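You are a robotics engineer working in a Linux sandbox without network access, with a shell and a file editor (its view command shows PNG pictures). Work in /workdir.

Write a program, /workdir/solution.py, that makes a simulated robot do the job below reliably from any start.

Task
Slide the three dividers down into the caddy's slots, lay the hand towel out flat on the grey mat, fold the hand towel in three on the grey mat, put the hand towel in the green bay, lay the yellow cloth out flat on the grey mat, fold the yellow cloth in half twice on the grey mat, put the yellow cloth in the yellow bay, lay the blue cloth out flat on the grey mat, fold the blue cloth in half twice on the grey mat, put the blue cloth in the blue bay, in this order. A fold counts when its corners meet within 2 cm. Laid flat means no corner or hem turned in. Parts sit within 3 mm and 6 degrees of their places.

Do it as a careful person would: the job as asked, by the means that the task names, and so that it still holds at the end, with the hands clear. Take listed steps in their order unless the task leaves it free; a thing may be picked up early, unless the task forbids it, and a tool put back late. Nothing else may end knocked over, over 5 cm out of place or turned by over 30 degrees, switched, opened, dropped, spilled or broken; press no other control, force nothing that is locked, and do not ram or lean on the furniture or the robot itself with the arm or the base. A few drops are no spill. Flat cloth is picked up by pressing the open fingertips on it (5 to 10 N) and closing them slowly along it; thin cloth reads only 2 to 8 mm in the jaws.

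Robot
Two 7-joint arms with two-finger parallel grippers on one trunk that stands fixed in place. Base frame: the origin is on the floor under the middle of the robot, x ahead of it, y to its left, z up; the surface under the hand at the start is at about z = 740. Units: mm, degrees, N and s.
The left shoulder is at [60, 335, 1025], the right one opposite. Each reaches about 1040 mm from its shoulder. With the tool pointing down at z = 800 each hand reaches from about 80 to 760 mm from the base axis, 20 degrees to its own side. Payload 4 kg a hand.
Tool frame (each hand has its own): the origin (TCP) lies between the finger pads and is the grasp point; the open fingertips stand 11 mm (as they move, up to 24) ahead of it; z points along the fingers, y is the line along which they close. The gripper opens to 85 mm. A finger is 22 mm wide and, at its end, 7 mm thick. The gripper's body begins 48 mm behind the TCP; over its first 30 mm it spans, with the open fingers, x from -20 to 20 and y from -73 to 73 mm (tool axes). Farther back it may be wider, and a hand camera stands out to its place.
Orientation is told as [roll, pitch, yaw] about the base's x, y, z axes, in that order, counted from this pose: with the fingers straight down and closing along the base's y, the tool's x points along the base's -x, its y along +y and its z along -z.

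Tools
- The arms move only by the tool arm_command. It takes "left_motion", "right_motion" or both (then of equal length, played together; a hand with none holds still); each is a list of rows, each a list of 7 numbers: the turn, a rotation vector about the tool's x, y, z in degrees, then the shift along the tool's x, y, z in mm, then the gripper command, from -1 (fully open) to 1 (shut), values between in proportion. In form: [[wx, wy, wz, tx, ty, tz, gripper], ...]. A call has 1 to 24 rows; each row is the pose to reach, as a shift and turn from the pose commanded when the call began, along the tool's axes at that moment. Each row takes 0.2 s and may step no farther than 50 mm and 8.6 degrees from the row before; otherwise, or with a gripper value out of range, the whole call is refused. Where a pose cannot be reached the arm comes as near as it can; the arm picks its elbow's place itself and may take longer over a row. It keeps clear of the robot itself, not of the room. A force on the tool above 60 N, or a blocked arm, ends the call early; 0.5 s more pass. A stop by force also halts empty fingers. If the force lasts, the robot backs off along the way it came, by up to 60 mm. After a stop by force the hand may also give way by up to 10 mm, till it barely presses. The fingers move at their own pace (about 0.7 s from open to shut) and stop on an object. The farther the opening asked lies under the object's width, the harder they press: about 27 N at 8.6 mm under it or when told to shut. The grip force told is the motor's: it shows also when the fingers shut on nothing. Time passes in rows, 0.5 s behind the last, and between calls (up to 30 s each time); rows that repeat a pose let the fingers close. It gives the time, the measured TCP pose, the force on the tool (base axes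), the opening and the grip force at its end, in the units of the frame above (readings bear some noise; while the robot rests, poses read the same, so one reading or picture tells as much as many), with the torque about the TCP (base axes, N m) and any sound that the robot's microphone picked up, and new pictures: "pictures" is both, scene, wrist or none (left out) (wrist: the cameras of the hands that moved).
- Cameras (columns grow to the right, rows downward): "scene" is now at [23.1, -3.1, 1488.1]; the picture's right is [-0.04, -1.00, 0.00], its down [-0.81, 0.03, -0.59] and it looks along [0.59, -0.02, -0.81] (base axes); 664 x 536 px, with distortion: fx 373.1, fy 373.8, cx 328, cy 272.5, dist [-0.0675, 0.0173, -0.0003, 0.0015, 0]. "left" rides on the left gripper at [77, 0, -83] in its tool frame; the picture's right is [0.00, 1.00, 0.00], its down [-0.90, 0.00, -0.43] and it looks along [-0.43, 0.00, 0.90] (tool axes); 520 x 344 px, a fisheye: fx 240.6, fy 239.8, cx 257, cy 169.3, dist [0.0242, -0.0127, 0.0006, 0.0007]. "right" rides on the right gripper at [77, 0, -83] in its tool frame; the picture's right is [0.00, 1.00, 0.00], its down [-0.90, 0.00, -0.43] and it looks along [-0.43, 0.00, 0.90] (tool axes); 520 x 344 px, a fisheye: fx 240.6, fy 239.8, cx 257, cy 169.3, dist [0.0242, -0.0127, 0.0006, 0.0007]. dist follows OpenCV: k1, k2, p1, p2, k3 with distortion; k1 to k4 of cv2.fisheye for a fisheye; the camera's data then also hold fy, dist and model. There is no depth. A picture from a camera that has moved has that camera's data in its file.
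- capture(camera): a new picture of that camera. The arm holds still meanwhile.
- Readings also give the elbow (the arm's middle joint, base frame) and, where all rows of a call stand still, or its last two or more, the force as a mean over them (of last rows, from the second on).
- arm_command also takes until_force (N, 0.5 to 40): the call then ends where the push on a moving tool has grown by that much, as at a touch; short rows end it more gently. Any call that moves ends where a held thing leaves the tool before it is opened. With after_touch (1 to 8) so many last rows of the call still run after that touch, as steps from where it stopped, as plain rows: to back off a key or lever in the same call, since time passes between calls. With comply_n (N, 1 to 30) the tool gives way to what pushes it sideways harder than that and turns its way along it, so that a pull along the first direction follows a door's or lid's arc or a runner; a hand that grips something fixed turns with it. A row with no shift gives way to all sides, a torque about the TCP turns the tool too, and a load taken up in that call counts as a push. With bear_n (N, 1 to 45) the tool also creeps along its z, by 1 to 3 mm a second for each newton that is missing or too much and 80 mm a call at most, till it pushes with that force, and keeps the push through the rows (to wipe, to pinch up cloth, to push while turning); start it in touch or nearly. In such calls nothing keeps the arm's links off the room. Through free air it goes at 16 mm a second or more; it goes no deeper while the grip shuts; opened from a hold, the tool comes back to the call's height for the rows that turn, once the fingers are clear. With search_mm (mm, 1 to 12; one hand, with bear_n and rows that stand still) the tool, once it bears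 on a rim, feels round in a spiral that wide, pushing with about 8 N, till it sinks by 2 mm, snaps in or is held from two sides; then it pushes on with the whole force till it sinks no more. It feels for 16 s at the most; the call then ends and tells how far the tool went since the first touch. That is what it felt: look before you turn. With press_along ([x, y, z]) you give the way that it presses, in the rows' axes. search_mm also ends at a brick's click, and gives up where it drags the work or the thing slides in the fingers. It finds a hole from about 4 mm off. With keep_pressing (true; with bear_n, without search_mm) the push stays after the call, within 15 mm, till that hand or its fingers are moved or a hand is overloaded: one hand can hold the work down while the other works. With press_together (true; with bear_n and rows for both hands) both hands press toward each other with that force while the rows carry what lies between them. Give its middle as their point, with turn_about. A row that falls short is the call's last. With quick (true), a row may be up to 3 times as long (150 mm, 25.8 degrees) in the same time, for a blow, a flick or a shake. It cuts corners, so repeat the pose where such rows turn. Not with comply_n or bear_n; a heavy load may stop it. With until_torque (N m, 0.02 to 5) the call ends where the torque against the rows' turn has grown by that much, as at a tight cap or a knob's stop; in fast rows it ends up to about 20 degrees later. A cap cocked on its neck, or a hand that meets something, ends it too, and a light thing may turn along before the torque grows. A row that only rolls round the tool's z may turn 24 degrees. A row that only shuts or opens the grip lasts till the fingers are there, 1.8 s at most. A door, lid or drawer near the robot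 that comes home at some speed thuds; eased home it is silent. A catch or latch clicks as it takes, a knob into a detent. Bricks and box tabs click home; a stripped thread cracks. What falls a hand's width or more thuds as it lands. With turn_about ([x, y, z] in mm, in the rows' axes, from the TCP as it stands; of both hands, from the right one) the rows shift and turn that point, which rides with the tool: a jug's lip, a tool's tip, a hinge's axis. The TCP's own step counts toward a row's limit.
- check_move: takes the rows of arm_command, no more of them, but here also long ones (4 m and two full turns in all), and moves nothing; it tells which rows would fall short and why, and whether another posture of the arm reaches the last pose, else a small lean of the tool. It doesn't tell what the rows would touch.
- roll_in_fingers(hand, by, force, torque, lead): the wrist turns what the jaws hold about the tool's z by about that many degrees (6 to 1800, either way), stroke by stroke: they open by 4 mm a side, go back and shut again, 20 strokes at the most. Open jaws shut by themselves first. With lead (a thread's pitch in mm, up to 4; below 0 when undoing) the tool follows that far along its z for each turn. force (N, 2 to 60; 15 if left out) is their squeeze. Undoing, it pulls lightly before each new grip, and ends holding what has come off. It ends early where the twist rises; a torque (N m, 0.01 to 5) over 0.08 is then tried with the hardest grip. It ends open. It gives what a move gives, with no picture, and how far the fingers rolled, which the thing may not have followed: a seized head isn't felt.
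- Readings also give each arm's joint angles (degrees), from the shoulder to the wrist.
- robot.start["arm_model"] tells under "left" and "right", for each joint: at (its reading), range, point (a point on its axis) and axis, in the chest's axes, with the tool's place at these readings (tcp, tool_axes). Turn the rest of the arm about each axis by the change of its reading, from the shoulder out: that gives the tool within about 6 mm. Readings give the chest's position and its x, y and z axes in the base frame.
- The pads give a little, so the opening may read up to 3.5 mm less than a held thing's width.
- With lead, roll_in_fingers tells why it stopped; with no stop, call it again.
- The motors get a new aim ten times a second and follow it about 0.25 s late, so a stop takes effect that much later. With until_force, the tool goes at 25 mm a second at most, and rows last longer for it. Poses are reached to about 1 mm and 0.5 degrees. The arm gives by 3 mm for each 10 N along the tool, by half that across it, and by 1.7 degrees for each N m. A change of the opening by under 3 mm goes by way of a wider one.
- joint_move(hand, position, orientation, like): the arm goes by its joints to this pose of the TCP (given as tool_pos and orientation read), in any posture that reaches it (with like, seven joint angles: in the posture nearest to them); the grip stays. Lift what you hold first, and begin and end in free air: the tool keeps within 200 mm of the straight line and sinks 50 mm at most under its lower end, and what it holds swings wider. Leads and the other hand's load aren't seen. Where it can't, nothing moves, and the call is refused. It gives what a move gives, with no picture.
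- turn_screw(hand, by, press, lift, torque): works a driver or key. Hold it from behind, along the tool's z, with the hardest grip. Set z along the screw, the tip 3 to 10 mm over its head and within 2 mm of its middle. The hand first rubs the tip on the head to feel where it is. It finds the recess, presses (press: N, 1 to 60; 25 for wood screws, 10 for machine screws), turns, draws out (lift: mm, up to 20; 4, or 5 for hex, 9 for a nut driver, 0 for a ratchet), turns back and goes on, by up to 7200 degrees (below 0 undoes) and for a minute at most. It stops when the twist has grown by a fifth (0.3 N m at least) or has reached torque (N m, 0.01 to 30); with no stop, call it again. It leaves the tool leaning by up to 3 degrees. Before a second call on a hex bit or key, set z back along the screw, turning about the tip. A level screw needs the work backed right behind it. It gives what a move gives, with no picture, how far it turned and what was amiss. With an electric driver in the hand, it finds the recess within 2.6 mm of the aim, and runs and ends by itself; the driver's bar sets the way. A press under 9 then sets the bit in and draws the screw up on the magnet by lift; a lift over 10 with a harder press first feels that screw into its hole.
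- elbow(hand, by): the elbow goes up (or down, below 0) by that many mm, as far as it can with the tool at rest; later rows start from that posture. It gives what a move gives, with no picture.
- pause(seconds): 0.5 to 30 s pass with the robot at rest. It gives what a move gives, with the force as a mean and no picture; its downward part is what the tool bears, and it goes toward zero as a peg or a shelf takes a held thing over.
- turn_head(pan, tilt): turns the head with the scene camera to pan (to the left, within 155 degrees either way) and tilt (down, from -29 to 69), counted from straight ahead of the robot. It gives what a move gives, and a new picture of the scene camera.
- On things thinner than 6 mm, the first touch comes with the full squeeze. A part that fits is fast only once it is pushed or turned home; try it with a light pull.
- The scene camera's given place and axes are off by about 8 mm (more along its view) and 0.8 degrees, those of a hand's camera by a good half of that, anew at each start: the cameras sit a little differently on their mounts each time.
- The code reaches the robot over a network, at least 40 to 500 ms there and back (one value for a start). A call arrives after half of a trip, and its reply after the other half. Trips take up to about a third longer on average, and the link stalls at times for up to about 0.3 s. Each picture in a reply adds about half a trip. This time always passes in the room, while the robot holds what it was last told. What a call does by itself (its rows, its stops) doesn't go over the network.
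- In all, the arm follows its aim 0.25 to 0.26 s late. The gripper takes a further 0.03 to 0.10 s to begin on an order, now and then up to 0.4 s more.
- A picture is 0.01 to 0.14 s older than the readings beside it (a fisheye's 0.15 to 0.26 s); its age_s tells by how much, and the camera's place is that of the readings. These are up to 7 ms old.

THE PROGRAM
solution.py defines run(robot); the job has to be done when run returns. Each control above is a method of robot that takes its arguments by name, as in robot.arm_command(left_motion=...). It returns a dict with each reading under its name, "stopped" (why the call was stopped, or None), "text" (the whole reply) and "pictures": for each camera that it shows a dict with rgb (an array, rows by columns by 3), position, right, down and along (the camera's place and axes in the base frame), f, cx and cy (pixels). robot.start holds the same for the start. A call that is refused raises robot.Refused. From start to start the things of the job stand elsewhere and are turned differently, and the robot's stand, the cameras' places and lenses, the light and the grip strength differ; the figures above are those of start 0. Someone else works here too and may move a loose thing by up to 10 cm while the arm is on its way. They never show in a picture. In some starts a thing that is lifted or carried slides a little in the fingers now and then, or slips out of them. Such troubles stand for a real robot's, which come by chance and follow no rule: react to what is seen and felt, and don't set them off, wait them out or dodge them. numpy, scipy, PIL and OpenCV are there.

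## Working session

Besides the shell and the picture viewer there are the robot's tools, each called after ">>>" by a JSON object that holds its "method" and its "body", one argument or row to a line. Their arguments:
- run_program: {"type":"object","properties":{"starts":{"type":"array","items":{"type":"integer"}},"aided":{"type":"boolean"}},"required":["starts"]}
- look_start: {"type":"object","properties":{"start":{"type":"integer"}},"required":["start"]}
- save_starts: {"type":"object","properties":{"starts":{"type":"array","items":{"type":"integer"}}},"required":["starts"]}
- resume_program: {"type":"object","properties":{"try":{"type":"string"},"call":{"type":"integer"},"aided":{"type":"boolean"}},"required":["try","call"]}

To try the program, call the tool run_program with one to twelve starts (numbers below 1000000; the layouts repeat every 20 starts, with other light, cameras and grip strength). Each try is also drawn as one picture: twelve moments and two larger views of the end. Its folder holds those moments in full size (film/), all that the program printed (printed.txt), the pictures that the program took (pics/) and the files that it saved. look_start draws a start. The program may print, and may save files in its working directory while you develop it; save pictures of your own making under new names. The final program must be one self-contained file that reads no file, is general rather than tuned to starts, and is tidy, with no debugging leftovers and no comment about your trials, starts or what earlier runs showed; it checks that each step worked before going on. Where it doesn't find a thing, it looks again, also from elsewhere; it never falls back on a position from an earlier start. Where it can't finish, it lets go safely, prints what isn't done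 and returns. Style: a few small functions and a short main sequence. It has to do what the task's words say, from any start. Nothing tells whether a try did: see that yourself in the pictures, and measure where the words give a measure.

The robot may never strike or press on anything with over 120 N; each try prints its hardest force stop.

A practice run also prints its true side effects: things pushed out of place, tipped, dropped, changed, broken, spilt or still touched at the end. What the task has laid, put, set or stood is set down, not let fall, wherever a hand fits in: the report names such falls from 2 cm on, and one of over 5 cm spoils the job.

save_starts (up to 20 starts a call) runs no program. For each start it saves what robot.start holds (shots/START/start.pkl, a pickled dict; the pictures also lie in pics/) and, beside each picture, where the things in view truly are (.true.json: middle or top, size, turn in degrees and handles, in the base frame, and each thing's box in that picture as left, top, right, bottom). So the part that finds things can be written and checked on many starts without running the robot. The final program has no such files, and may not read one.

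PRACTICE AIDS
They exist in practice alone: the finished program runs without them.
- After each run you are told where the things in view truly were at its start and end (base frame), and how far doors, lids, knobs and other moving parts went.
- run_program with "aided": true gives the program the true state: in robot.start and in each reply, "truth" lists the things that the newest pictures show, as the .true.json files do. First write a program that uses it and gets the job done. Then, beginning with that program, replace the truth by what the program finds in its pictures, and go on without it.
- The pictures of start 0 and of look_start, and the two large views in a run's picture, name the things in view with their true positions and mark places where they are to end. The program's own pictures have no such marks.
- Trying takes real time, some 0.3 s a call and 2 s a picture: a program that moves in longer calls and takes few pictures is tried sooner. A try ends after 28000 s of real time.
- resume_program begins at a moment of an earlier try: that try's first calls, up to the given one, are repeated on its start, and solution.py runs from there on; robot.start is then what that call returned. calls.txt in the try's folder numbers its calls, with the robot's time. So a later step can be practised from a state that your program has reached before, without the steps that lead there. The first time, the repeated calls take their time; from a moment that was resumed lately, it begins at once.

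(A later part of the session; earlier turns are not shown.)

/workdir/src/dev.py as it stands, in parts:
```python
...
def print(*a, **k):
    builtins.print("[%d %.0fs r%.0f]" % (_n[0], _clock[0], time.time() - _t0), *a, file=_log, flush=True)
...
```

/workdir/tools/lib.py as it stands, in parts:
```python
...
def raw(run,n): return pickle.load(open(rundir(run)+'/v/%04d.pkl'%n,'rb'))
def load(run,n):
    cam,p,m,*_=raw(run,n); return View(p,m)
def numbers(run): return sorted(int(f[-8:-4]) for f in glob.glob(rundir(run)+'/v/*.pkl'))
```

```bash
cd /workdir; cat src/base.py src/vision.py src/rig.py
```

```text
"""Slides three dividers into the caddy, then spreads, folds and stows the hand towel and two cloths.

Lengths are in mm and angles in degrees. A hand's pose is [x, y, z, roll, pitch, yaw], as the robot reads it;
a thing's pose on the table is [x, y, yaw].
"""
import cv2
import numpy as np
from scipy import ndimage
from scipy.optimize import least_squares, minimize
from scipy.spatial.transform import Rotation

HANDS = ("left", "right")
SIDE = {"left": 1, "right": -1}
SHOULDER = {"left": np.array([60.0, 335.0, 1025.0]), "right": np.array([60.0, -335.0, 1025.0])}
PARK = {"left": np.array([330.0, 560.0, 1020.0, 0, 0, 130.0]), "right": np.array([380.0, -400.0, 1020.0, 0, 0, -110.0])}
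WRIST, ARM_SPAN = 310.0, 718.0      # from the TCP to the wrist; the farthest that the wrist is sent from its shoulder
TIP = 23.0                          # the nearly shut fingertips stand this far ahead of the TCP
OPEN = 85.0


class Trouble(Exception):
    """A step did not work out."""


# ---------------------------------------------------------------- geometry

def heading(degrees):
    return np.array([np.cos(np.radians(degrees)), np.sin(np.radians(degrees))])


def bearing(vector):
    return np.degrees(np.arctan2(vector[1], vector[0]))


def wrap(degrees, period=360):
    return (degrees + period / 2) % period - period / 2


def length(vectors):
    return np.linalg.norm(vectors, axis=-1)


def unit(vector):
    return vector / (length(vector) + 1e-9)


def placed(pose, points):
    """Plane points, given in the frame of a thing at pose, in the base frame."""
    c, s = heading(pose[2])
    return np.asarray(points, float) @ np.array([[c, s], [-s, c]]) + pose[:2]


def local(pose, points):
    """The inverse of placed."""
    return placed([0, 0, -pose[2]], np.asarray(points, float)[..., :2] - pose[:2])


def at_height(points, z):
    points = np.asarray(points, float)[..., :2]
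    return np.concatenate([points, np.broadcast_to(z, points.shape[:-1])[..., None]], -1)


def grid(low, high, cell):
    return np.stack(np.meshgrid(*[np.arange(a, b + cell / 2, cell) for a, b in zip(low, high)], indexing="ij"), -1)


def tool_axes(pose):
    return Rotation.from_euler("xyz", pose[3:], degrees=True).as_matrix() @ np.diag([-1.0, 1.0, -1.0])


def shifted(pose, dx=0.0, dy=0.0, dz=0.0):
    return np.asarray(pose, float) + [dx, dy, dz, 0, 0, 0]


def wind(hand, pose):
    """How far the wrist is wound, 0 to 360: at either end its last joint meets a stop."""
    return (SIDE[hand] * (pose[5] - bearing(pose[:2] - SHOULDER[hand][:2])) + 10) % 360


def strain(hand, pose):
    """0 for a pose that the arm reaches with ease, else about how many mm or degrees are lacking."""
    span = length(pose[:3] - WRIST * tool_axes(pose)[:, 2] - SHOULDER[hand])
    return max(span - ARM_SPAN, 0) + max(290 - span, 0) + max(abs(wind(hand, pose) - 183) - 150, 0)


# ---------------------------------------------------------------- pictures

AXES = ("right", "down", "along")


class View:
    """A picture with its camera; mount is the camera's error (turn in rad, shift in mm, camera axes)."""

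    def __init__(self, picture, mount=np.zeros(6)):
        self.rgb = picture["rgb"]
        axes = np.column_stack([picture[k] for k in AXES])
        self.axes = axes @ Rotation.from_rotvec(mount[:3]).as_matrix()
        self.origin = np.asarray(picture["position"]) + axes @ mount[3:]
        self.focal = np.array([picture["f"], picture.get("fy", picture["f"])])
        self.centre = np.array([picture["cx"], picture["cy"]])
        self.dist = np.asarray(picture.get("dist", np.zeros(5)), float)
        self.fisheye = picture.get("model") == "fisheye"

    def project(self, points):
        """Pixels of base-frame points; those behind the camera land far outside the picture."""
        q = (np.asarray(points, float) - self.origin) @ self.axes
        if self.fisheye:
            r = np.hypot(q[..., 0], q[..., 1]) + 1e-9
            a = np.arctan2(r, q[..., 2])
            bent = a * np.polyval([*self.dist[3::-1], 1], np.minimum(a, 1.4) ** 2)
            flat = q[..., :2] * (bent / r)[..., None]
        else:
            k1, k2, p1, p2, k3 = self.dist
            x, y = np.moveaxis(q[..., :2] / np.maximum(q[..., 2:], 1e-3), -1, 0)
            s = np.minimum(x * x + y * y, 3.0)
            gain = 1 + s * (k1 + s * (k2 + s * k3))
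            flat = np.stack([x * gain + 2 * p1 * x * y + p2 * (s + 2 * x * x),
                             y * gain + 2 * p2 * x * y + p1 * (s + 2 * y * y)], -1)
        return np.clip(flat * self.focal + self.centre, -1e4, 1e4)

    def rays(self, pixels):
        flat = ((np.asarray(pixels, float) - self.centre) / self.focal).reshape(-1, 1, 2)
        undo = cv2.fisheye.undistortPoints if self.fisheye else cv2.undistortPoints
        flat = undo(flat, np.eye(3), self.dist).reshape(-1, 2)
        rays = np.column_stack([flat, np.ones(len(flat))]) @ self.axes.T
        return (rays / np.linalg.norm(rays, axis=1, keepdims=True)).reshape(*np.shape(pixels)[:-1], 3)

    def on_level(self, pixels, z):
        rays = self.rays(pixels)
        return self.origin + rays * ((z - self.origin[2]) / rays[..., 2:])

    def sample(self, image, points, outside=0):
        """The values of image, a picture of this camera, at a grid of base-frame points."""
        pixels = self.project(points).astype(np.float32)
        return cv2.remap(image, pixels[..., 0], pixels[..., 1], cv2.INTER_LINEAR, borderValue=outside)


def tint(rgb, colour):
    """How strongly each pixel has this colour: 0 or less for grey, over 0.2 for a bay or a cloth."""
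    r, g, b = np.moveaxis(rgb.astype(np.float32), -1, 0)
    lead = {"green": g - np.maximum(r, b), "blue": np.minimum(b - g, (b - r) / 2),
            "yellow": (np.minimum(r, g) - b - 1.5 * np.abs(r - g)) * 0.8}[colour]
    return lead / (np.maximum(np.maximum(r, g), b) + 8)


def darkness(rgb):
    """1 where a pixel is as dark as a divider, 0 where it is as light as the mat, a bay or their shadows."""
    light = (rgb * np.float32([1.3, 1.15, 1.0])).max(-1)
    return np.clip((0.6 - light / np.percentile(light, 72)) / 0.2, 0, 1).astype(np.float32)


def matches(image, points, pattern, reach, yaws):
    """At each of a grid of points: how well pattern (weights over its own plane) fits the image, and at which yaw."""
    cell = points[1, 0, 0] - points[0, 0, 0]
    rim = np.round(np.asarray(reach) / cell).astype(int)
    padded = cv2.copyMakeBorder(image.astype(np.float32), rim[0], rim[0], rim[1], rim[1], cv2.BORDER_CONSTANT)
    around = grid(-rim * cell, rim * cell, cell)
    scores, turns = np.full(points.shape[:2], -np.inf), np.zeros(points.shape[:2])
    for yaw in yaws:
        weights = pattern(local([0, 0, yaw], around)).astype(np.float32)
        score = cv2.matchTemplate(padded, weights, cv2.TM_CCORR) / weights.clip(0).sum()
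        turns[score > scores] = yaw
        scores = np.maximum(scores, score)
    return scores, turns


def peak(points, scores, turns):
    spot = np.unravel_index(scores.argmax(), scores.shape)
    return np.array([*points[spot], turns[spot]]), scores[spot]


def lookup(image, points, spots):
    """The values at spots of an image that lies over a grid of points."""
    index = (np.asarray(spots) - points[0, 0]) / (points[1, 0, 0] - points[0, 0, 0])
    return ndimage.map_coordinates(image, np.moveaxis(index, -1, 0), np.float32, order=1, mode="nearest")


def fit_box(image, points, pose, half, give=0.0):
    """Refines the pose of a box that is 1 in the image; its half sizes may change if give is not 0.

    Returns the pose, the half sizes and the contrast across the outline.
    """
    def contrast(x):
        border = outline * (half + give * x[3:])
        inner, outer = (lookup(smooth, points, placed(x[:3], border + k * normals)) for k in (-1.6, 1.6))
        return np.mean(inner - outer)

    long, short = np.linspace(-0.94, 0.94, 24), np.linspace(-0.6, 0.6, 8)
    outline = np.array([(u, k) for k in (-1, 1) for u in long] + [(k, v) for k in (-1, 1) for v in short])
    normals = np.trunc(outline)
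    smooth = ndimage.gaussian_filter(image, 1.1)
    x = np.array([*pose, 0, 0])
    for step in (3.0, 1.0):
        simplex = x + step * np.vstack([np.zeros(5), np.diag([1, 1, 0.6, 1, 1])])
        x = minimize(lambda x: -contrast(x), x, method="Nelder-Mead", options={"initial_simplex": simplex}).x
    return x[:3], half + give * x[3:], contrast(x)


# ---------------------------------------------------------------- the robot

class Rig:
    """The robot, driven by poses in the base frame."""

    def __init__(self, robot):
        self.robot, self.last = robot, robot.start
        self.opening = dict.fromkeys(HANDS, OPEN)
        self.mounts = {camera: np.zeros(6) for camera in (*HANDS, "scene")}
        self.seats = {}
        for hand in HANDS:
            picture, pose = robot.start["pictures"][hand], self.pose(hand)
            self.seats[hand] = np.array([picture["position"] - pose[:3], *[picture[k] for k in AXES]]) @ tool_axes(pose)

    def pose(self, hand):
        return np.array([*self.last[hand + "_tool_pos"], *self.last[hand + "_orientation"]], float)

    def width(self, hand):
        return self.last[hand + "_width"]

    def force(self, hand):
        return np.array(self.last.get(hand + "_mean force", self.last[hand + "_contact_force"]), float)

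    def unwound(self, hand, poses):
        """The hand's pose and then these, with yaws that lead the wrist round the way that is free."""
        path = np.vstack([self.pose(hand), poses])
        winds = np.array([wind(hand, pose) for pose in path])
        guess = 185 - self.last[hand + "_joint angles"][6]
        winds[0] = guess + wrap(winds[0] - guess)
        for i in range(1, len(path)):
            short = wrap(path[i, 5] - path[i - 1, 5])
            near = winds[i - 1] + SIDE[hand] * short
            winds[i] = near + wrap(winds[i] - near) if abs(short) < 20 else winds[i]
            path[i, 5] = path[i - 1, 5] + short + SIDE[hand] * 360 * round((winds[i] - near) / 360)
        return path

    def move(self, goals, speed=220.0, opening=None, rest=0, **options):
        """Takes the hands together through their poses (one or a list each). Tells why it stopped early, or None."""
        paths = {hand: self.unwound(hand, poses) for hand, poses in goals.items()}
        steps = [np.diff(path, axis=0) for path in paths.values()]
        counts = np.max([np.maximum(length(s[:, :3]) / (0.2 * speed), length(s[:, 3:]) / 7.0) for s in steps], axis=0)
        marks = np.concatenate([i + np.arange(1, n + 1) / n for i, n in enumerate(np.ceil(counts + 1e-6))])
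        marks = np.concatenate([marks, marks[-1:].repeat(rest)])
        self.opening.update({hand: opening for hand in goals if opening is not None})
        for part in np.array_split(marks, -(-len(marks) // 24)):
            rows = {hand: self.rows(hand, [[np.interp(t, range(len(path)), c) for c in path.T] for t in part])
                    for hand, path in paths.items()}
            if self.command(rows, **options):
                break
        return self.last["stopped"]

    def rows(self, hand, poses):
        """Rows for arm_command; if the arm lags far behind the first pose, the gap is closed bit by bit."""
        now = self.pose(hand)
        axes, rows = tool_axes(now), []
        for pose in np.asarray(poses):
            turn = Rotation.from_matrix(axes.T @ tool_axes(pose)).as_rotvec(degrees=True)
            row = np.concatenate([turn, (pose[:3] - now[:3]) @ axes])
            before = rows[-1] if rows else np.zeros(6)
            step = row - before
            rows.append(before + step / max(1.0, length(step[:3]) / 8.4, length(step[3:]) / 49.0))
        return [[*map(float, row), grip_command(self.opening[hand])] for row in rows]

    def command(self, rows, **options):
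        self.last = self.robot.arm_command(**{hand + "_motion": r for hand, r in rows.items()}, **options)
        return self.last["stopped"]

    def grip(self, hands, opening, rows=2, **options):
        """Moves the fingers to an opening, over so many rows, with the hands at rest."""
        ramps = {hand: np.linspace(self.opening[hand], opening, rows + 1)[1:] for hand in hands}
        self.opening.update(dict.fromkeys(hands, opening))
        return self.command({hand: [[0.0] * 6 + [grip_command(w)] for w in [*ramp, opening]]
                             for hand, ramp in ramps.items()}, **options)

    def picture(self, camera):
        """A new picture; a hand's camera is placed by the hand's own reading, so that seeing and moving agree."""
        picture = dict(self.robot.capture(camera=camera)["pictures"][camera])
        if camera in HANDS:
            pose = self.pose(camera)
            seat = self.seats[camera] @ tool_axes(pose).T
            picture.update(zip(AXES, seat[1:]), position=pose[:3] + seat[0])
        return picture

    def look(self, camera):
        return View(self.picture(camera), self.mounts[camera])

    def viewpoint(self, hand, eye, yaw, pitch=0.0):
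        """The hand's pose that has its camera at eye."""
        pose = np.array([0, 0, 0, 0, pitch, yaw], float)
        pose[:3] = eye - tool_axes(pose) @ self.seats[hand][0]
        return pose

    def travel(self, goals, clear, **options):
        """Moves the hands by way of the height clear, or higher."""
        routes = {}
        for hand, goal in goals.items():
            now = self.pose(hand)
            routes[hand] = [shifted(now, dz=max(clear - now[2], 0)), shifted(goal, dz=max(clear - goal[2], 0)), goal]
        return self.move(routes, **options)


def grip_command(opening):
    return float(np.clip(1 - 2 * opening / OPEN, -1, 1))
```

```bash
cd /workdir; cat src/caddy.py src/dividers.py src/dev.py; cat exp/div.py; cat tools/lib.py tools/pv.py
```

```text
# ---------------------------------------------------------------- the caddy

# In the caddy's own frame: each bay's middle and half sizes, and the middles of the slots.
BAYS = {"green": ((89.0, 0.0), (74.0, 177.0)), "yellow": ((-76.0, -90.0), (87.0, 87.0)),
        "blue": ((-76.0, 90.0), (87.0, 87.0))}
SLOTS = ((13.0, -91.0), (-77.6, 0.0), (13.0, 91.0))
CADDY_HALF = np.array([167.0, 181.0])
POST = np.array([13.0, 0.0])
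FLOOR, RIM = 4.0, 34.0              # heights over the mat
# Views for calibration: the camera's place (outward from the shoulder, aside, up) and the wrist's turn.
SURVEY_VIEWS = ((-150, 0, 210, 45), (-50, -140, 170, 100), (0, 0, 230, 150), (90, 0, 190, 200), (-50, 140, 170, 270))
TABLE = grid((100, -800), (1100, 800), 5.0)


def rough_caddy(view, z):
    """The caddy's pose from the pattern of its bays, and the share of that pattern that is seen."""
    top = view.sample(view.rgb, at_height(TABLE, z))
    return peak(TABLE, *matches(np.dstack([tint(top, colour) > 0.17 for colour in BAYS]), TABLE,
                                lambda p: np.dstack([(np.abs(p - mid) < half).all(-1) for mid, half in BAYS.values()]),
                                (250, 250), range(-180, 180, 4)))


def bay_edges(view, pose, z, span):
    """The bays' edges in a picture: points in the caddy's frame, their outward normals, the pixels where they show."""
    found = []
    eye, steps, light = local(pose, view.origin), np.linspace(-span, span, 41), view.rgb.max(2)
    for colour, (mid, half) in BAYS.items():
        strength = tint(view.rgb, colour)
        for axis, sign in ((0, 1), (0, -1), (1, 1), (1, -1)):
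            normal = np.eye(2)[axis] * sign
            along = np.arange(14 - half[1 - axis], half[1 - axis] - 13, 8.0)
            points = mid + normal * half[axis] + np.outer(along, np.eye(2)[1 - axis])
            if CADDY_HALF[axis] - 8 < points[0] @ normal < eye @ normal:
                continue
            points = points[length(points - POST) > 25]
            lines = at_height(placed(pose, points[:, None] + steps[:, None] * normal), z)
            for point, line, row, lit in zip(points, view.project(lines), view.sample(strength, lines, np.nan),
                                             view.sample(light, lines)):
                level = row[:5].mean()
                if level > 0.17 and np.isfinite(row).all() and row[-3:].min() < level / 3 and lit.min() > 0.55 * lit[0]:
                    k = np.argmax(row < level / 2)
                    share = (row[k - 1] - level / 2) / (row[k - 1] - row[k])
                    found.append((point, normal, line[k - 1] + share * (line[k] - line[k - 1])))
    return [np.array(column) for column in zip(*found)]


def fit_caddy(pictures, pose, z, mount, calibrate=False, spans=(22, 8, 4)):
    """The caddy's pose from one camera's pictures, with that camera's mount; the pose is None if they don't fit."""
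    def unpack(x):
        return x[:3], x[4:] if calibrate else mount

    def misfit(x):
        pose, mount = unpack(x)
        errors = [mount / ([0.02] * 3 + [12.0] * 3), [x[3] + 0.4]]
        for picture, (points, normals, pixels) in edges:
            view = View(picture, mount)
            seen = view.on_level(pixels, z)
            gaps = ((local(pose, seen) - points) * normals).sum(1)
            errors.append(gaps * view.focal[0] / length(seen - view.origin) - x[3])
        return np.concatenate(errors)

    x = np.concatenate([pose, [0.0], mount if calibrate else []])
    for span in spans:
        edges = [(p, bay_edges(View(p, unpack(x)[1]), x[:3], z, span)) for p in pictures]
        edges = [(picture, found) for picture, found in edges if found]
        fit = least_squares(misfit, x, loss="soft_l1", f_scale=0.4, x_scale="jac", max_nfev=25)
        x = fit.x
    sound = len(fit.fun) > 45 * len(pictures) and np.median(np.abs(fit.fun)) < 0.8
    return unpack(x) if sound else (None, mount)


def bare_mat(view, z, caddy):
    """Which points of TABLE show nothing but the mat, which is the plain grey surface round the caddy."""
    top = view.sample(view.rgb, at_height(TABLE, z)).astype(np.float32)
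    logs = np.log(cv2.GaussianBlur(top, (0, 0), 0.7) + 4)
    hue = logs[..., ::2] - logs[..., 1:2]
    beyond = (np.abs(local(caddy, TABLE)) - CADDY_HALF).max(-1)
    plain = (ndimage.gaussian_gradient_magnitude(logs[..., 1], 0.7) < 0.035) & (beyond > 0)
    near = plain & (beyond > 30) & (beyond < 250) & (length(hue) < 0.25) & (top.max(-1) > 70)
    return largest(plain & (length(hue - np.median(hue[near], axis=0)) < 0.08))


def largest(mask):
    labels, count = ndimage.label(mask)
    return labels == np.bincount(labels[mask]).argmax() if count else mask


class Room:
    """What is known of the workplace."""

    def __init__(self, rig):
        self.rig = rig
        self.mat = 740.0
        self.caddy = None
        self.free = None
        self.filled = []

    def park(self, *hands):
        """Lifts the hands clear, and only then opens them and takes them out of the head camera's way."""
        rig = self.rig
        away = [hand for hand in hands if length(rig.pose(hand)[:3] - PARK[hand][:3]) > 10]
        low = {hand: shifted(rig.pose(hand), dz=self.mat + 110 - rig.pose(hand)[2]) for hand in away}
        low = {hand: pose for hand, pose in low.items() if pose[2] > rig.pose(hand)[2] + 10}
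        if low:
            rig.move(low)
        if away:
            rig.move({hand: PARK[hand] for hand in away}, opening=OPEN)

    def find_caddy(self):
        """Finds the caddy with the head's camera, turning the head if need be."""
        for pan, tilt in (self.rig.last["head pan, tilt"], (0, 55), (-30, 50), (30, 50)):
            self.rig.last = self.rig.robot.turn_head(pan=pan, tilt=tilt)
            pose, share = rough_caddy(self.rig.look("scene"), self.mat + FLOOR)
            if share > 0.45:
                self.caddy = pose
                return
        raise Trouble("the caddy is not to be seen")

    def map_mat(self, view):
        """Notes where the mat is free; the faint lines printed on it count as free."""
        bare = bare_mat(view, self.mat, self.caddy)
        self.free = bare | ~ndimage.binary_opening(~bare, np.ones((3, 3)), border_value=1)

    def free_spot(self, half, wish):
        """The middle, nearest to wish, of an upright box of free mat; where there is none, of the freest box."""
        size = 2 * np.round(np.asarray(half) / 5).astype(int) + 1
        taken = ndimage.uniform_filter((~self.free).astype(np.float32), size, mode="constant", cval=1) * size.prod()
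        cost = 20 * np.maximum(taken - 2, 0) + length(TABLE - wish)
        return TABLE[np.unravel_index(cost.argmin(), cost.shape)]

    def feel_floor(self, hand):
        """Learns the mat's height by touching the floor of the green bay."""
        spot = placed(self.caddy, BAYS["green"][0])
        above = np.array([*spot, self.mat + 70, 0, 0, bearing(spot - SHOULDER[hand][:2]) + SIDE[hand] * 70])
        self.rig.travel({hand: above}, self.mat + 130, opening=0)
        if not self.rig.move({hand: shifted(above, dz=-80)}, speed=20, until_force=3):
            raise Trouble("the caddy's floor was not felt")
        self.mat = self.rig.pose(hand)[2] + 0.3 * self.rig.force(hand)[2] - TIP - FLOOR
        self.rig.move({hand: above}, opening=OPEN)

    def calibrate(self, hand):
        """Learns how a hand's camera sits on its mount from several views of the caddy."""
        rig, pictures = self.rig, []
        away = bearing(self.caddy[:2] - SHOULDER[hand][:2])
        for out, aside, height, turn in SURVEY_VIEWS:
            eye = at_height(placed([*self.caddy[:2], away], (out, aside * SIDE[hand])), self.mat + height)
            rig.move({hand: rig.viewpoint(hand, eye, away + SIDE[hand] * turn)}, opening=OPEN, rest=1)
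            pictures.append(rig.picture(hand))
        pose, rig.mounts[hand] = fit_caddy(pictures, self.caddy, self.mat + FLOOR, rig.mounts[hand], True, (30, 12, 6, 4))
        if pose is not None:
            self.caddy = pose
        return pose is not None

    def survey(self):
        """Finds the caddy and the mat's height, and calibrates the three cameras on the caddy."""
        self.park(*HANDS)
        self.find_caddy()
        self.feel_floor("right")
        for hand in ("right", "left"):
            for _ in range(3):
                done = self.calibrate(hand)
                self.park(hand)
                if done:
                    break
                self.find_caddy()
            else:
                raise Trouble(f"the {hand} camera could not be calibrated")


# ---------------------------------------------------------------- the dividers

PLATE = np.array([86.0, 15.0])      # half the length and half the height of a divider
PLATE_GRASP = 24.0                  # the TCP's height over a held divider's middle
PLATE_CARRY = 60.0                  # the height of a carried divider's lower edge over the mat
HANDY = np.array([420.0, 120.0])    # both hands work easily about here


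def other(hand):
    return HANDS[hand == "left"]


def easiest(hand, poses):
    return min(poses, key=lambda pose: strain(hand, pose) + 0.01 * abs(wind(hand, pose) - 170))


def slot_frame(caddy, slot):
    """A slot's pose, with its yaw pointing at the post."""
    return np.array([*placed(caddy, slot[:2]), caddy[2] + bearing(POST - slot[:2])])


def dark_bars(room, view, points, breadths):
    """Dark bars as long as a divider, as (pose, breadth), best first; dividers in their slots are left out."""
    def bar(p, breadth):
        u, v = np.moveaxis(np.abs(p), -1, 0)
        inside, beside = (u < 86) & (v < breadth / 2), (u < 100) & (v < breadth / 2 + 8)
        return inside - (beside & ~inside) * 0.8 * inside.sum() / (beside & ~inside).sum()

    dark = darkness(view.rgb)
    for frame in (slot_frame(room.caddy, slot) for slot in room.filled):
        corners = [at_height(placed(frame, (u, v)), room.mat + z) for u in (-88, 0, 88) for v in (-5, 5) for z in (0, RIM + 2)]
        cv2.fillConvexPoly(dark, cv2.convexHull(np.int32(view.project(corners))), 0)
    dark = view.sample(dark, at_height(points, room.mat + 17))
    found = [matches(dark, points, lambda p: bar(p, breadth), (104, 104), range(0, 180, 3)) for breadth in breadths]
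    bars = []
    for _ in range(6):
        (pose, score), breadth = max(zip((peak(points, *maps) for maps in found), breadths), key=lambda f: f[0][1])
        if score < 0.3:
            break
        bars.append((pose, breadth))
        for scores, _ in found:
            scores[(np.abs(local(pose, points)) < (130, 24)).all(-1)] = 0
    return bars


def look_at_bar(room, hand, guess):
    """Looks straight down on the divider nearest to guess. Gives its pose and its breadth as seen, or None."""
    rig = room.rig
    for _ in range(3):
        rig.travel({hand: easiest(hand, [
            rig.viewpoint(hand, at_height(guess[:2] - 45 * heading(yaw), room.mat + 255), yaw, pitch)
            for yaw in (guess[2], guess[2] + 180) for pitch in (0, 10)])}, room.mat + 110, opening=OPEN, rest=1)
        view = rig.look(hand)
        bars = dark_bars(room, view, grid(guess[:2] - 130, guess[:2] + 130, 2.0), (5, 14, 30))
        if not bars:
            return None
        pose, breadth = min(bars, key=lambda bar: length(bar[0][:2] - guess[:2]) - 4 * bar[1] * (bar[1] > 20))
        points = grid(pose[:2] - 110, pose[:2] + 110, 1.0)
        dark = view.sample(darkness(view.rgb), at_height(points, room.mat + (12 if breadth > 20 else 28)))
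        pose, half, _ = fit_box(dark, points, pose, np.array([86, breadth / 2]), give=1.0)
        if (np.abs(local(pose, guess)) < (25, 12)).all():
            return pose, 2 * abs(half[1])
        guess = pose
    return None


def find_divider(room):
    """A divider that is in no slot yet: the hand to take it with, its pose and its breadth seen from above."""
    view = room.rig.look("scene")
    room.map_mat(view)
    points = grid((200, -500), (950, 700), 3.0)
    guesses = [pose for pose, _ in dark_bars(room, view, points, (12, 26))]
    for guess in sorted(guesses, key=lambda pose: pose[0] + 0.1 * abs(pose[1] - 200)) + [np.array([*room.caddy[:2], 0])]:
        hand = min(HANDS, key=lambda h: length(guess[:2] - SHOULDER[h][:2]))
        found = look_at_bar(room, hand, guess)
        if found:
            return hand, *found
        room.park(hand)
    raise Trouble("no divider is to be seen")


def holding_pose(hand, pose, z, lean):
    """A hand's pose for an upright divider with its middle at pose and z, leaning along it toward the shoulder."""
    yaws = (pose[2], pose[2] + 180)
    return easiest(hand, [np.array([*(pose[:2] + 0.4 * lean * heading(yaw)), z + PLATE_GRASP, 0, lean, yaw]) for yaw in yaws])


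def clamp_bar(room, hand, pose, opening):
    """Straddles a fallen divider, feels for what it lies on and shuts. Gives the width that is held."""
    rig = room.rig
    above = easiest(hand, [np.array([*pose[:2], room.mat + 85, 0, 0, yaw]) for yaw in (pose[2], pose[2] + 180)])
    rig.move({hand: above}, opening=opening)
    rig.move({hand: shifted(above, dz=-72)}, speed=25, until_force=3)
    rig.grip([hand], 0, rows=8, bear_n=2)
    rig.move({hand: shifted(rig.pose(hand), dz=15)}, speed=40)
    return rig.width(hand)


def lay_bar(room, hand, spot):
    """Lays a divider that is held by its edges flat on the free mat, along x."""
    rig = room.rig
    above = easiest(hand, [np.array([*spot, room.mat + 60, 0, 0, yaw]) for yaw in (0, 180)])
    if not rig.travel({hand: above}, room.mat + 85, speed=150):
        rig.move({hand: shifted(above, dz=-45)}, speed=25, until_force=3)
    rig.grip([hand], 46)
    rig.move({hand: shifted(rig.pose(hand), dz=60)})


def hand_over(room, pose):
    """The left hand lifts a divider that lies flat along x by its edges, and the right one takes it by its faces."""
    rig = room.rig
    pose = np.array([*pose[:2], wrap(pose[2], 180)])
    if not 25 < clamp_bar(room, "left", np.array([*placed(pose, (50, 0)), pose[2]]), 46) < 33:
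        raise Trouble("the fallen divider was missed")
    slant = np.sqrt(0.5)
    middle = at_height(pose[:2], room.mat + 60)
    giver = np.array([*middle + (50, 20.5 * slant, 20.5 * slant), 45, 0, 180])
    taker = np.array([*middle + (-10, -PLATE_GRASP * slant, PLATE_GRASP * slant), 45, 0, 0])
    ready = shifted(taker, dy=-35, dz=35)
    if rig.move({"left": [shifted(rig.pose("left"), dz=30), giver]}, speed=100):
        raise Trouble("the fallen divider slipped")
    rig.travel({"right": shifted(ready, dy=-50, dz=50)}, room.mat + 140, opening=30)
    rig.move({"right": [ready, taker]}, speed=60)
    rig.grip(["right"], 0, rows=5)
    rig.grip(["left"], 48)
    rig.move({"left": shifted(giver, dy=70, dz=70)}, speed=100)
    room.park("left")
    rig.move({"right": np.array([*middle[:2], room.mat + PLATE_CARRY + 40, 0, 0, 0])}, speed=100)


def take_divider(room):
    """Takes a divider upright, from its holder or from where it fell. Gives the hand and its lean."""
    rig = room.rig
    for _ in range(3):
        hand, pose, breadth = find_divider(room)
        spot = room.free_spot((125, 70), HANDY)
        if breadth < 10:
            hold = holding_pose(hand, pose, room.mat + FLOOR + PLATE[1], 15.0)
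            rig.move({hand: shifted(hold, dz=28)}, opening=26)
            if not rig.move({hand: hold}, speed=25, until_force=5):
                rig.grip([hand], 0, rows=4)
            lifted = shifted(rig.pose(hand), dz=42)
            rig.move({hand: [lifted, np.array([*spot, *lifted[2:]])]}, speed=150)
            return hand, 15.0
        if hand == "left" and breadth > 26 and abs(wrap(pose[2], 180)) < 15 and length(pose[:2] - spot) < 160:
            hand_over(room, pose)
            return "right", 0.0
        if clamp_bar(room, hand, pose, 46) < 6:
            return hand, 0.0
        lay_bar(room, hand, spot)
        room.park(hand)
    raise Trouble("a fallen divider could not be taken up")


def plate_in_plane(view, frame, z):
    """A divider in the upright plane through frame: how far along it, how high and at what slope, and how plainly."""
    def rim(p):
        beyond = (np.abs(p) - PLATE).max(-1) - 0.5
        return np.where(np.abs(beyond) < 5, -np.sign(beyond), 0)

    points = grid((-160, -50), (160, 50), 1.0)
    dark = view.sample(darkness(view.rgb), at_height(placed(frame, points * [1, 0]), z + points[..., 1]))
    rough, _ = peak(points, *matches(dark, points, rim, (95, 60), range(-24, 25, 2)))
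    pose, _, contrast = fit_box(dark, points, rough, PLATE + 0.7)
    return pose + [0, z, 0], contrast


def watch_slot(room, hand, slot):
    """Brings a hand's camera to look at a slot from the side."""
    rig, frame = room.rig, slot_frame(room.caddy, slot)
    poses = [rig.viewpoint(hand, at_height(placed([*frame[:2], yaw], (-45, side * 175)), room.mat + 245), yaw)
             for yaw in (frame[2], frame[2] + 180) for side in (-1, 1)]
    pose = min(poses, key=lambda p: 10 * strain(hand, p) + length(p[:3] - SHOULDER[hand]) + 0.8 * abs(wind(hand, p) - 110))
    rig.travel({hand: pose}, room.mat + 130, opening=OPEN, rest=1)


def sight_caddy(room, hand):
    """A view from a hand's camera, and the caddy's pose as that camera sees it."""
    picture = room.rig.picture(hand)
    pose, mount = fit_caddy([picture], room.caddy, room.mat + FLOOR, room.rig.mounts[hand])
    if pose is None:
        raise Trouble("the caddy is not where it was")
    return View(picture, mount), pose


def push_in(room, hand, slot, overshoot):
    """Tips one end of the held divider into its slot, slides it up to the post, levels it and pushes it home."""
    def carrying(along, z, slope):
        """The hand's pose that has the divider's middle so far toward the post, at z, with that end sloping up."""
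        offset = placed([0, 0, slope - seen[2]], (ahead - seen[0], now[2] - seen[1]))
        facing = np.sign(heading(now[5]) @ heading(frame[2]))
        pitch = now[4] + facing * (seen[2] - slope)
        return np.array([*placed(frame, (along + offset[0], 0)), z + offset[1], 0, pitch, frame[2] + 90 - 90 * facing])

    rig = room.rig
    _, room.caddy = sight_caddy(room, hand)
    view, beside = sight_caddy(room, other(hand))
    now, frame, plane = rig.pose(hand), slot_frame(room.caddy, slot), slot_frame(beside, slot)
    ahead, aside = local(frame, now)
    plane[:2] = placed(plane, (0, aside))
    seen, contrast = plate_in_plane(view, plane, now[2] - PLATE_GRASP)
    print("seen", seen, contrast, room.caddy, beside, ahead, aside, now)
    if contrast < 0.3:
        raise Trouble("the divider is not seen in the hand")
    home, rim = room.mat + FLOOR + PLATE[1], room.mat + RIM + PLATE[1]
    rig.move({hand: carrying(-3, rim + 9, -3)}, speed=60)
    stopped = rig.move({hand: [carrying(-3, rim - 0.5, -3), carrying(overshoot, rim - 0.5, -3),
                               carrying(overshoot, rim - 4, 0), carrying(0, rim - 8, 0)]}, speed=14, rest=2)
    print("force", rig.force(hand), rig.last[hand + "_wrist_torque"], rig.pose(hand) - carrying(0, rim - 8, 0))
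    if not stopped and rig.force(hand)[2] < 6:
        rig.move({hand: carrying(0, home - 5, 0)}, speed=20, until_force=12)
        print("home", rig.force(hand), rig.pose(hand) - carrying(0, home, 0))
        if rig.pose(hand)[2] < carrying(0, home + 4, 0)[2]:
            return True
    rig.move({hand: carrying(0, room.mat + PLATE_CARRY + PLATE[1], 0)}, speed=60, rest=1)
    return False


def insert_divider(room, hand, lean, slot):
    rig = room.rig
    hover = holding_pose(hand, slot_frame(room.caddy, slot), room.mat + PLATE_CARRY + PLATE[1], lean)
    check_held(rig, hand)
    rig.travel({hand: hover}, hover[2], speed=160, rest=1)
    check_held(rig, hand)
    watch_slot(room, other(hand), slot)
    for overshoot in (0.7, 1.7, 0.0, 2.5):
        check_held(rig, hand)
        if push_in(room, hand, slot, overshoot):
            rig.grip([hand], 24)
            rig.move({hand: shifted(rig.pose(hand), dz=50)}, speed=100)
            return
    raise Trouble("the divider does not go in")


def check_held(rig, hand):
    if not 1.5 < rig.width(hand) < 6:
        raise Trouble("no divider is in the fingers")


def seated(room, hand, slot):
    """Whether a hand's camera shows a divider level and at the bottom of this slot."""
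    watch_slot(room, hand, slot)
    view, caddy = sight_caddy(room, hand)
    home = room.mat + FLOOR + PLATE[1]
    (along, z, slope), contrast = plate_in_plane(view, slot_frame(caddy, slot), home)
    print("seated", along, z - home, slope, contrast)
    return contrast > 0.3 and abs(along) < 9 and abs(z - home) < 3 and abs(slope) < 1.5


def fit_dividers(room):
    for slot in SLOTS:
        for _ in range(6):
            try:
                hand, lean = take_divider(room)
                insert_divider(room, hand, lean, slot)
                if seated(room, other(hand), slot):
                    room.filled.append(slot)
            except Trouble as trouble:
                print("Trying again:", trouble)
            let_go(room)
            if slot in room.filled:
                break
        else:
            raise Trouble("a slot is still empty")


def let_go(room):
    """Sets down on the free mat whatever the hands hold, and parks them."""
    rig = room.rig
    for hand in sorted(HANDS, key=lambda h: -rig.pose(h)[2]):
        if rig.opening[hand] == 0 and rig.width(hand) > 1.2:
            now = rig.pose(hand)
            above = np.array([*room.free_spot((125, 125), HANDY), room.mat + 90, 0, *now[4:]])
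            rig.travel({hand: above}, max(now[2], room.mat + 100), speed=150)
            rig.move({hand: shifted(above, dz=-72)}, speed=25, until_force=3)
            rig.grip([hand], 46)
        room.park(hand)


# ---- development only
import pickle, time, sys, os, builtins, traceback
np.set_printoptions(suppress=True, precision=1, linewidth=220)
_log = open("log.txt", "w"); _t0 = time.time(); _n = [0]; _clock = [0.0]
def print(*a, **k):
    builtins.print("[%d %.0fs r%.0f]" % (_n[0], _clock[0], time.time() - _t0), *a, file=_log, flush=True)
class Spy:
    def __init__(self, robot):
        self._r = robot; self.start = robot.start; self.Refused = robot.Refused; self.truth = robot.start.get("truth"); self.calls = open("spy.txt", "w")
    def __getattr__(self, name):
        f = getattr(self._r, name)
        def call(**k):
            _n[0] += 1
            r = f(**k)
            _clock[0] = r.get("clock", _clock[0])
            if r.get("truth"): self.truth = r["truth"]
            if name == "capture":
                return r
            if name != "check_move":
                builtins.print(_n[0], name, {a: (len(b) if "motion" in a else b) for a, b in k.items()}, r.get("clock"), *[(r[h + "_tool_pos"], r[h + "_orientation"], r[h + "_contact_force"], r[h + "_width"], r[h + "_grasp_force"], r[h + "_joint angles"]) for h in HANDS if h + "_motion" in k or k.get("hand") == h], r["stopped"], file=self.calls, flush=True)
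                odd = [l for l in r["text"].split("\n") if not l.startswith(("left", "right", "clock", "chest", "head", "stopped in row"))]
                if odd: print("TEXT", odd)
                if r["stopped"] and "as much as was asked" not in r["stopped"]: print("STOP", r["stopped"])
            return r
        return call
os.makedirs("v", exist_ok=True)
_pic = Rig.picture
def _picture(self, camera):
    p = _pic(self, camera)
    pickle.dump((camera, p, self.mounts[camera], {k: v for k, v in self.last.items() if k not in ("pictures", "text", "arm_model")}, dict(self.opening)), open("v/%04d.pkl" % _n[0], "wb"))
    return p
Rig.picture = _picture
def save_state(room, tag):
    d = {k: v for k, v in room.__dict__.items() if k != "rig"}
    pickle.dump((d, room.rig.mounts, room.rig.seats, dict(room.rig.opening)), open("state_%s.pkl" % tag, "wb"))
    print("STATE", tag)
def load_state(robot, path):
    d, mounts, seats, opening = pickle.load(open(path, "rb"))
    rig = Rig.__new__(Rig); rig.robot = robot; rig.last = robot.start; rig.mounts, rig.seats, rig.opening = mounts, seats, opening
    room = Room(rig); room.__dict__.update(d)
    if "left_tool_pos" not in rig.last:
        rig.last = robot.pause(seconds=0.5)
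    return room
def run(robot):
    try:
        dev(Spy(robot))
    except Exception:
        print(traceback.format_exc()); builtins.print(traceback.format_exc()[-600:])
def dev(robot):
    room = Room(Rig(robot))
    room.survey()
    print(room.mat, room.caddy, {h: np.r_[np.degrees(m[:3]), m[3:]] for h, m in room.rig.mounts.items()})
    save_state(room, "survey")
    fit_dividers(room)
    save_state(room, "div")
import glob, pickle, os
for f in ['base','vision','rig','caddy','dividers','cloth']:
    if os.path.exists(f'/workdir/src/{f}.py'): exec(open(f'/workdir/src/{f}.py').read())
np.set_printoptions(suppress=True,precision=1,linewidth=200)
def rundir(r): return '/workdir/runs/'+r if '_' in r else glob.glob('/workdir/runs/'+r+'*')[0]
def raw(run,n): return pickle.load(open(rundir(run)+'/v/%04d.pkl'%n,'rb'))
def load(run,n):
    cam,p,m,*_=raw(run,n); return View(p,m)
def numbers(run): return sorted(int(f[-8:-4]) for f in glob.glob(rundir(run)+'/v/*.pkl'))
import sys, cv2, numpy as np, pickle, glob
# usage: pv.py run cols scale n1 n2 ... | a-b   -> view/m.png
run=glob.glob('/workdir/runs/'+sys.argv[1]+'*')[0] if not sys.argv[1].startswith('/') else sys.argv[1]
if '_' in sys.argv[1]: run='/workdir/runs/'+sys.argv[1]
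cols, sc = int(sys.argv[2]), float(sys.argv[3])
have=sorted(int(f[-8:-4]) for f in glob.glob(run+'/v/*.pkl'))
ns=[]
for a in sys.argv[4:]:
    if '-' in a: lo,hi=map(int,a.split('-')); ns+=[n for n in have if lo<=n<=hi]
    else: ns.append(int(a))
ims=[]
for n in ns:
    cam,p,*_=pickle.load(open(run+'/v/%04d.pkl'%n,'rb'))
    im=p['rgb'][:,:,::-1]
    if cam=='scene': im=im[60:404,0:520]
    im=cv2.resize(im,None,fx=sc,fy=sc,interpolation=cv2.INTER_CUBIC if sc>1 else cv2.INTER_AREA).copy()
    cv2.putText(im,'%d %s'%(n,cam[0]),(4,14),0,0.5,(0,0,255),1); ims.append(im)
H,W=ims[0].shape[:2]; rows=(len(ims)+cols-1)//cols
M=np.zeros((H*rows,W*cols,3),np.uint8)
for k,i in enumerate(ims): M[(k//cols)*H:(k//cols+1)*H,(k%cols)*W:(k%cols+1)*W]=i
cv2.imwrite('/workdir/view/m.png',M)
```

View /workdir/start0/pics/000_scene.png

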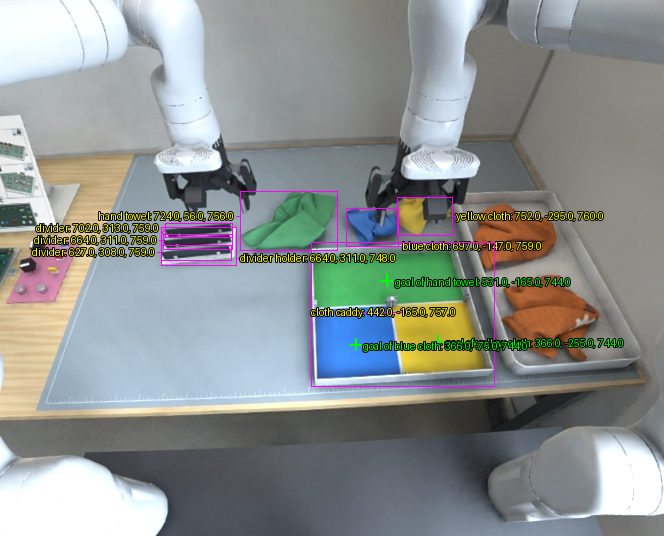

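```bash
cd /workdir; ls runs runs/007_start0 exp old tools; cat shots/0/pics/*scene*.true.json | python3 -c "
import json,sys
d=json.load(sys.stdin)
print(type(d))
for t in (d if isinstance(d,list) else d.get('things',d)): print(t)
" | cut -c1-700
```

```text
exp:
div.py

old:
base0.py
probe1.py
probe2.py
probe3.py
probe4.py

runs:
002_start1
003_start0
004_start0
005_start0
005_start21
006_start0
007_start0

runs/007_start0:
calls.txt
film
film.png
log.txt
pics
printed.txt
solution.py
spy.txt
state_survey.pkl
v

tools:
colstats.py
lib.py
mont.py
pv.py
t_cal.py
t_cal2.py
t_cal3.py
t_cal4.py
t_slot.py
<class 'dict'>
{'name': 'divider', 'centre': [627.0, 308.0, 759.0], 'size': [172.0, 3.0, 30.0], 'yaw': -86.0, 'tilt': 0, 'foot_top_z': [744.0, 774.0], 'box': [161, 245, 231, 260]}
{'name': 'divider', 'centre': [664.0, 311.0, 759.0], 'size': [172.0, 3.0, 30.0], 'yaw': -86.0, 'tilt': 0, 'foot_top_z': [744.0, 774.0], 'box': [163, 234, 232, 249]}
{'name': 'divider', 'centre': [702.0, 313.0, 759.0], 'size': [172.0, 3.0, 30.0], 'yaw': -86.0, 'tilt': 0, 'foot_top_z': [744.0, 774.0], 'box': [165, 223, 232, 237]}
{'name': 'hand towel', 'centre': [724.0, 56.0, 756.0], 'corners': [[634.0, 150.0, 762.0], [821.0, -64.0, 744.0], [841.0, 17.0, 743.0], [688.0, 204.0, 743.0]], 'top_z': 783.0, 'box': [240, 191, 337, 250]}
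{'name': 'grey mat', 'top': [660.0, -40.0, 740.0], 'size': [1260.0, 820.0], 'yaw': 90.0}
{'name': 'green bay', 'top': [531.0, -165.0, 744.0], 'size': [354.0, 148.0], 'yaw': -90.0}
{'name': 'yellow cloth', 'centre': [752.0, -295.0, 760.0], 'corners': [[667.0, -271.0, 741.0], [750.0, -383.0, 741.0], [830.0, -292.0, 751.0], [722.0, -223.0, 760.0]], 'top_z': 813.0, 'box': [397, 197, 452, 235]}
{'name': 'yellow bay', 'top': [366.0, -255.0, 744.0], 'size': [174.0, 174.0], 'yaw': -90.0}
{'name': 'blue cloth', 'centre': [697.0, -147.0, 759.0], 'corners': [[636.0, -115.0, 742.0], [673.0, -214.0, 760.0], [743.0, -189.0, 758.0], [752.0, -83.0, 750.0]], 'top_z': 798.0, 'box': [346, 208, 398, 246]}
{'name': 'blue bay', 'top': [366.0, -75.0, 744.0], 'size': [174.0, 174.0], 'yaw': -90.0}
{'name': 'cloth caddy', 'centre': [442.0, -165.0, 757.0], 'size': [362.0, 334.0, 34.0], 'yaw': -90.0, 'tilt': 0, 'foot_top_z': [740.0, 774.0], 'box': [311, 242, 494, 386]}
{'name': 'divider holder', 'centre': [664.0, 311.0, 748.0], 'size': [190.0, 104.0, 17.0], 'yaw': -86.0, 'tilt': 0, 'foot_top_z': [740.0, 757.0], 'box': [161, 227, 236, 265]}
```

```bash
cd /workdir; cat runs/007_start0/log.txt | cut -c1-220; python3 - <<'E'
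exec(open('tools/lib.py').read())
print([(n,raw('007',n)[0]) for n in numbers('007')])
E
python3 tools/pv.py 007 3 0.8 20-70
```

```text
[24 63s r49] 740.7900000000001 [ 442.4 -165.     0.1] {'left': array([ 0.1,  0.5, -0.5, -1.2, -2.1, -4.7]), 'right': array([ 0. , -0. ,  0.2, -3.3,  2.1, -0.5]), 'scene': array([0., 0., 0., 0., 0., 0.])}
[24 63s r49] STATE survey
[36 88s r73] seen [ -6.2 803.4  -0.6] 0.6927536129951477 {'left': array([ 441.5, -164.9,    0.4]), 'right': array([ 441.8, -165.6,   -0.2])} [  6.4 827.4] [ 6.4 -1.3]
[37 95s r77] force [ 0.4 -0.1 -0.1] [0.0, -0.02, -0.06] None [ 0.3  0.1 -0.6  0.  -0.2 -0.2]
[38 97s r79] home [0.  1.4 6.1] None [ 0.3 -0.5 -0.9  0.   0.1 -0.2]
[41 101s r83] after (array([-3.4, -1.6, -0.3]), np.float64(0.6637727618217468))
[52 130s r104] STOP stopped in row 8 (left hand): the held thing left the tool; the commanded pose is now the measured one
[54 133s r107] Traceback (most recent call last):
  File "solution.py", line 604, in run
    dev(Spy(robot))
    ~~~^^^^^^^^^^^^
  File "solution.py", line 612, in dev
    fit_dividers(room)
    ~~~~~~~~~~~~^^^^^^
  File "solution.py", line 554, in fit_dividers
    insert_divider(room, slot)
    ~~~~~~~~~~~~~~^^^^^^^^^^^^
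  File "solution.py", line 523, in insert_divider
    raise Trouble("the caddy is not where it was")
<run_path>.Trouble: the caddy is not where it was

[(3, 'scene'), (8, 'right'), (10, 'right'), (12, 'right'), (14, 'right'), (17, 'left'), (19, 'left'), (21, 'left'), (23, 'left'), (25, 'scene'), (27, 'left'), (35, 'left'), (36, 'right'), (41, 'right'), (45, 'scene'), (47, 'left'), (54, 'left')]
```

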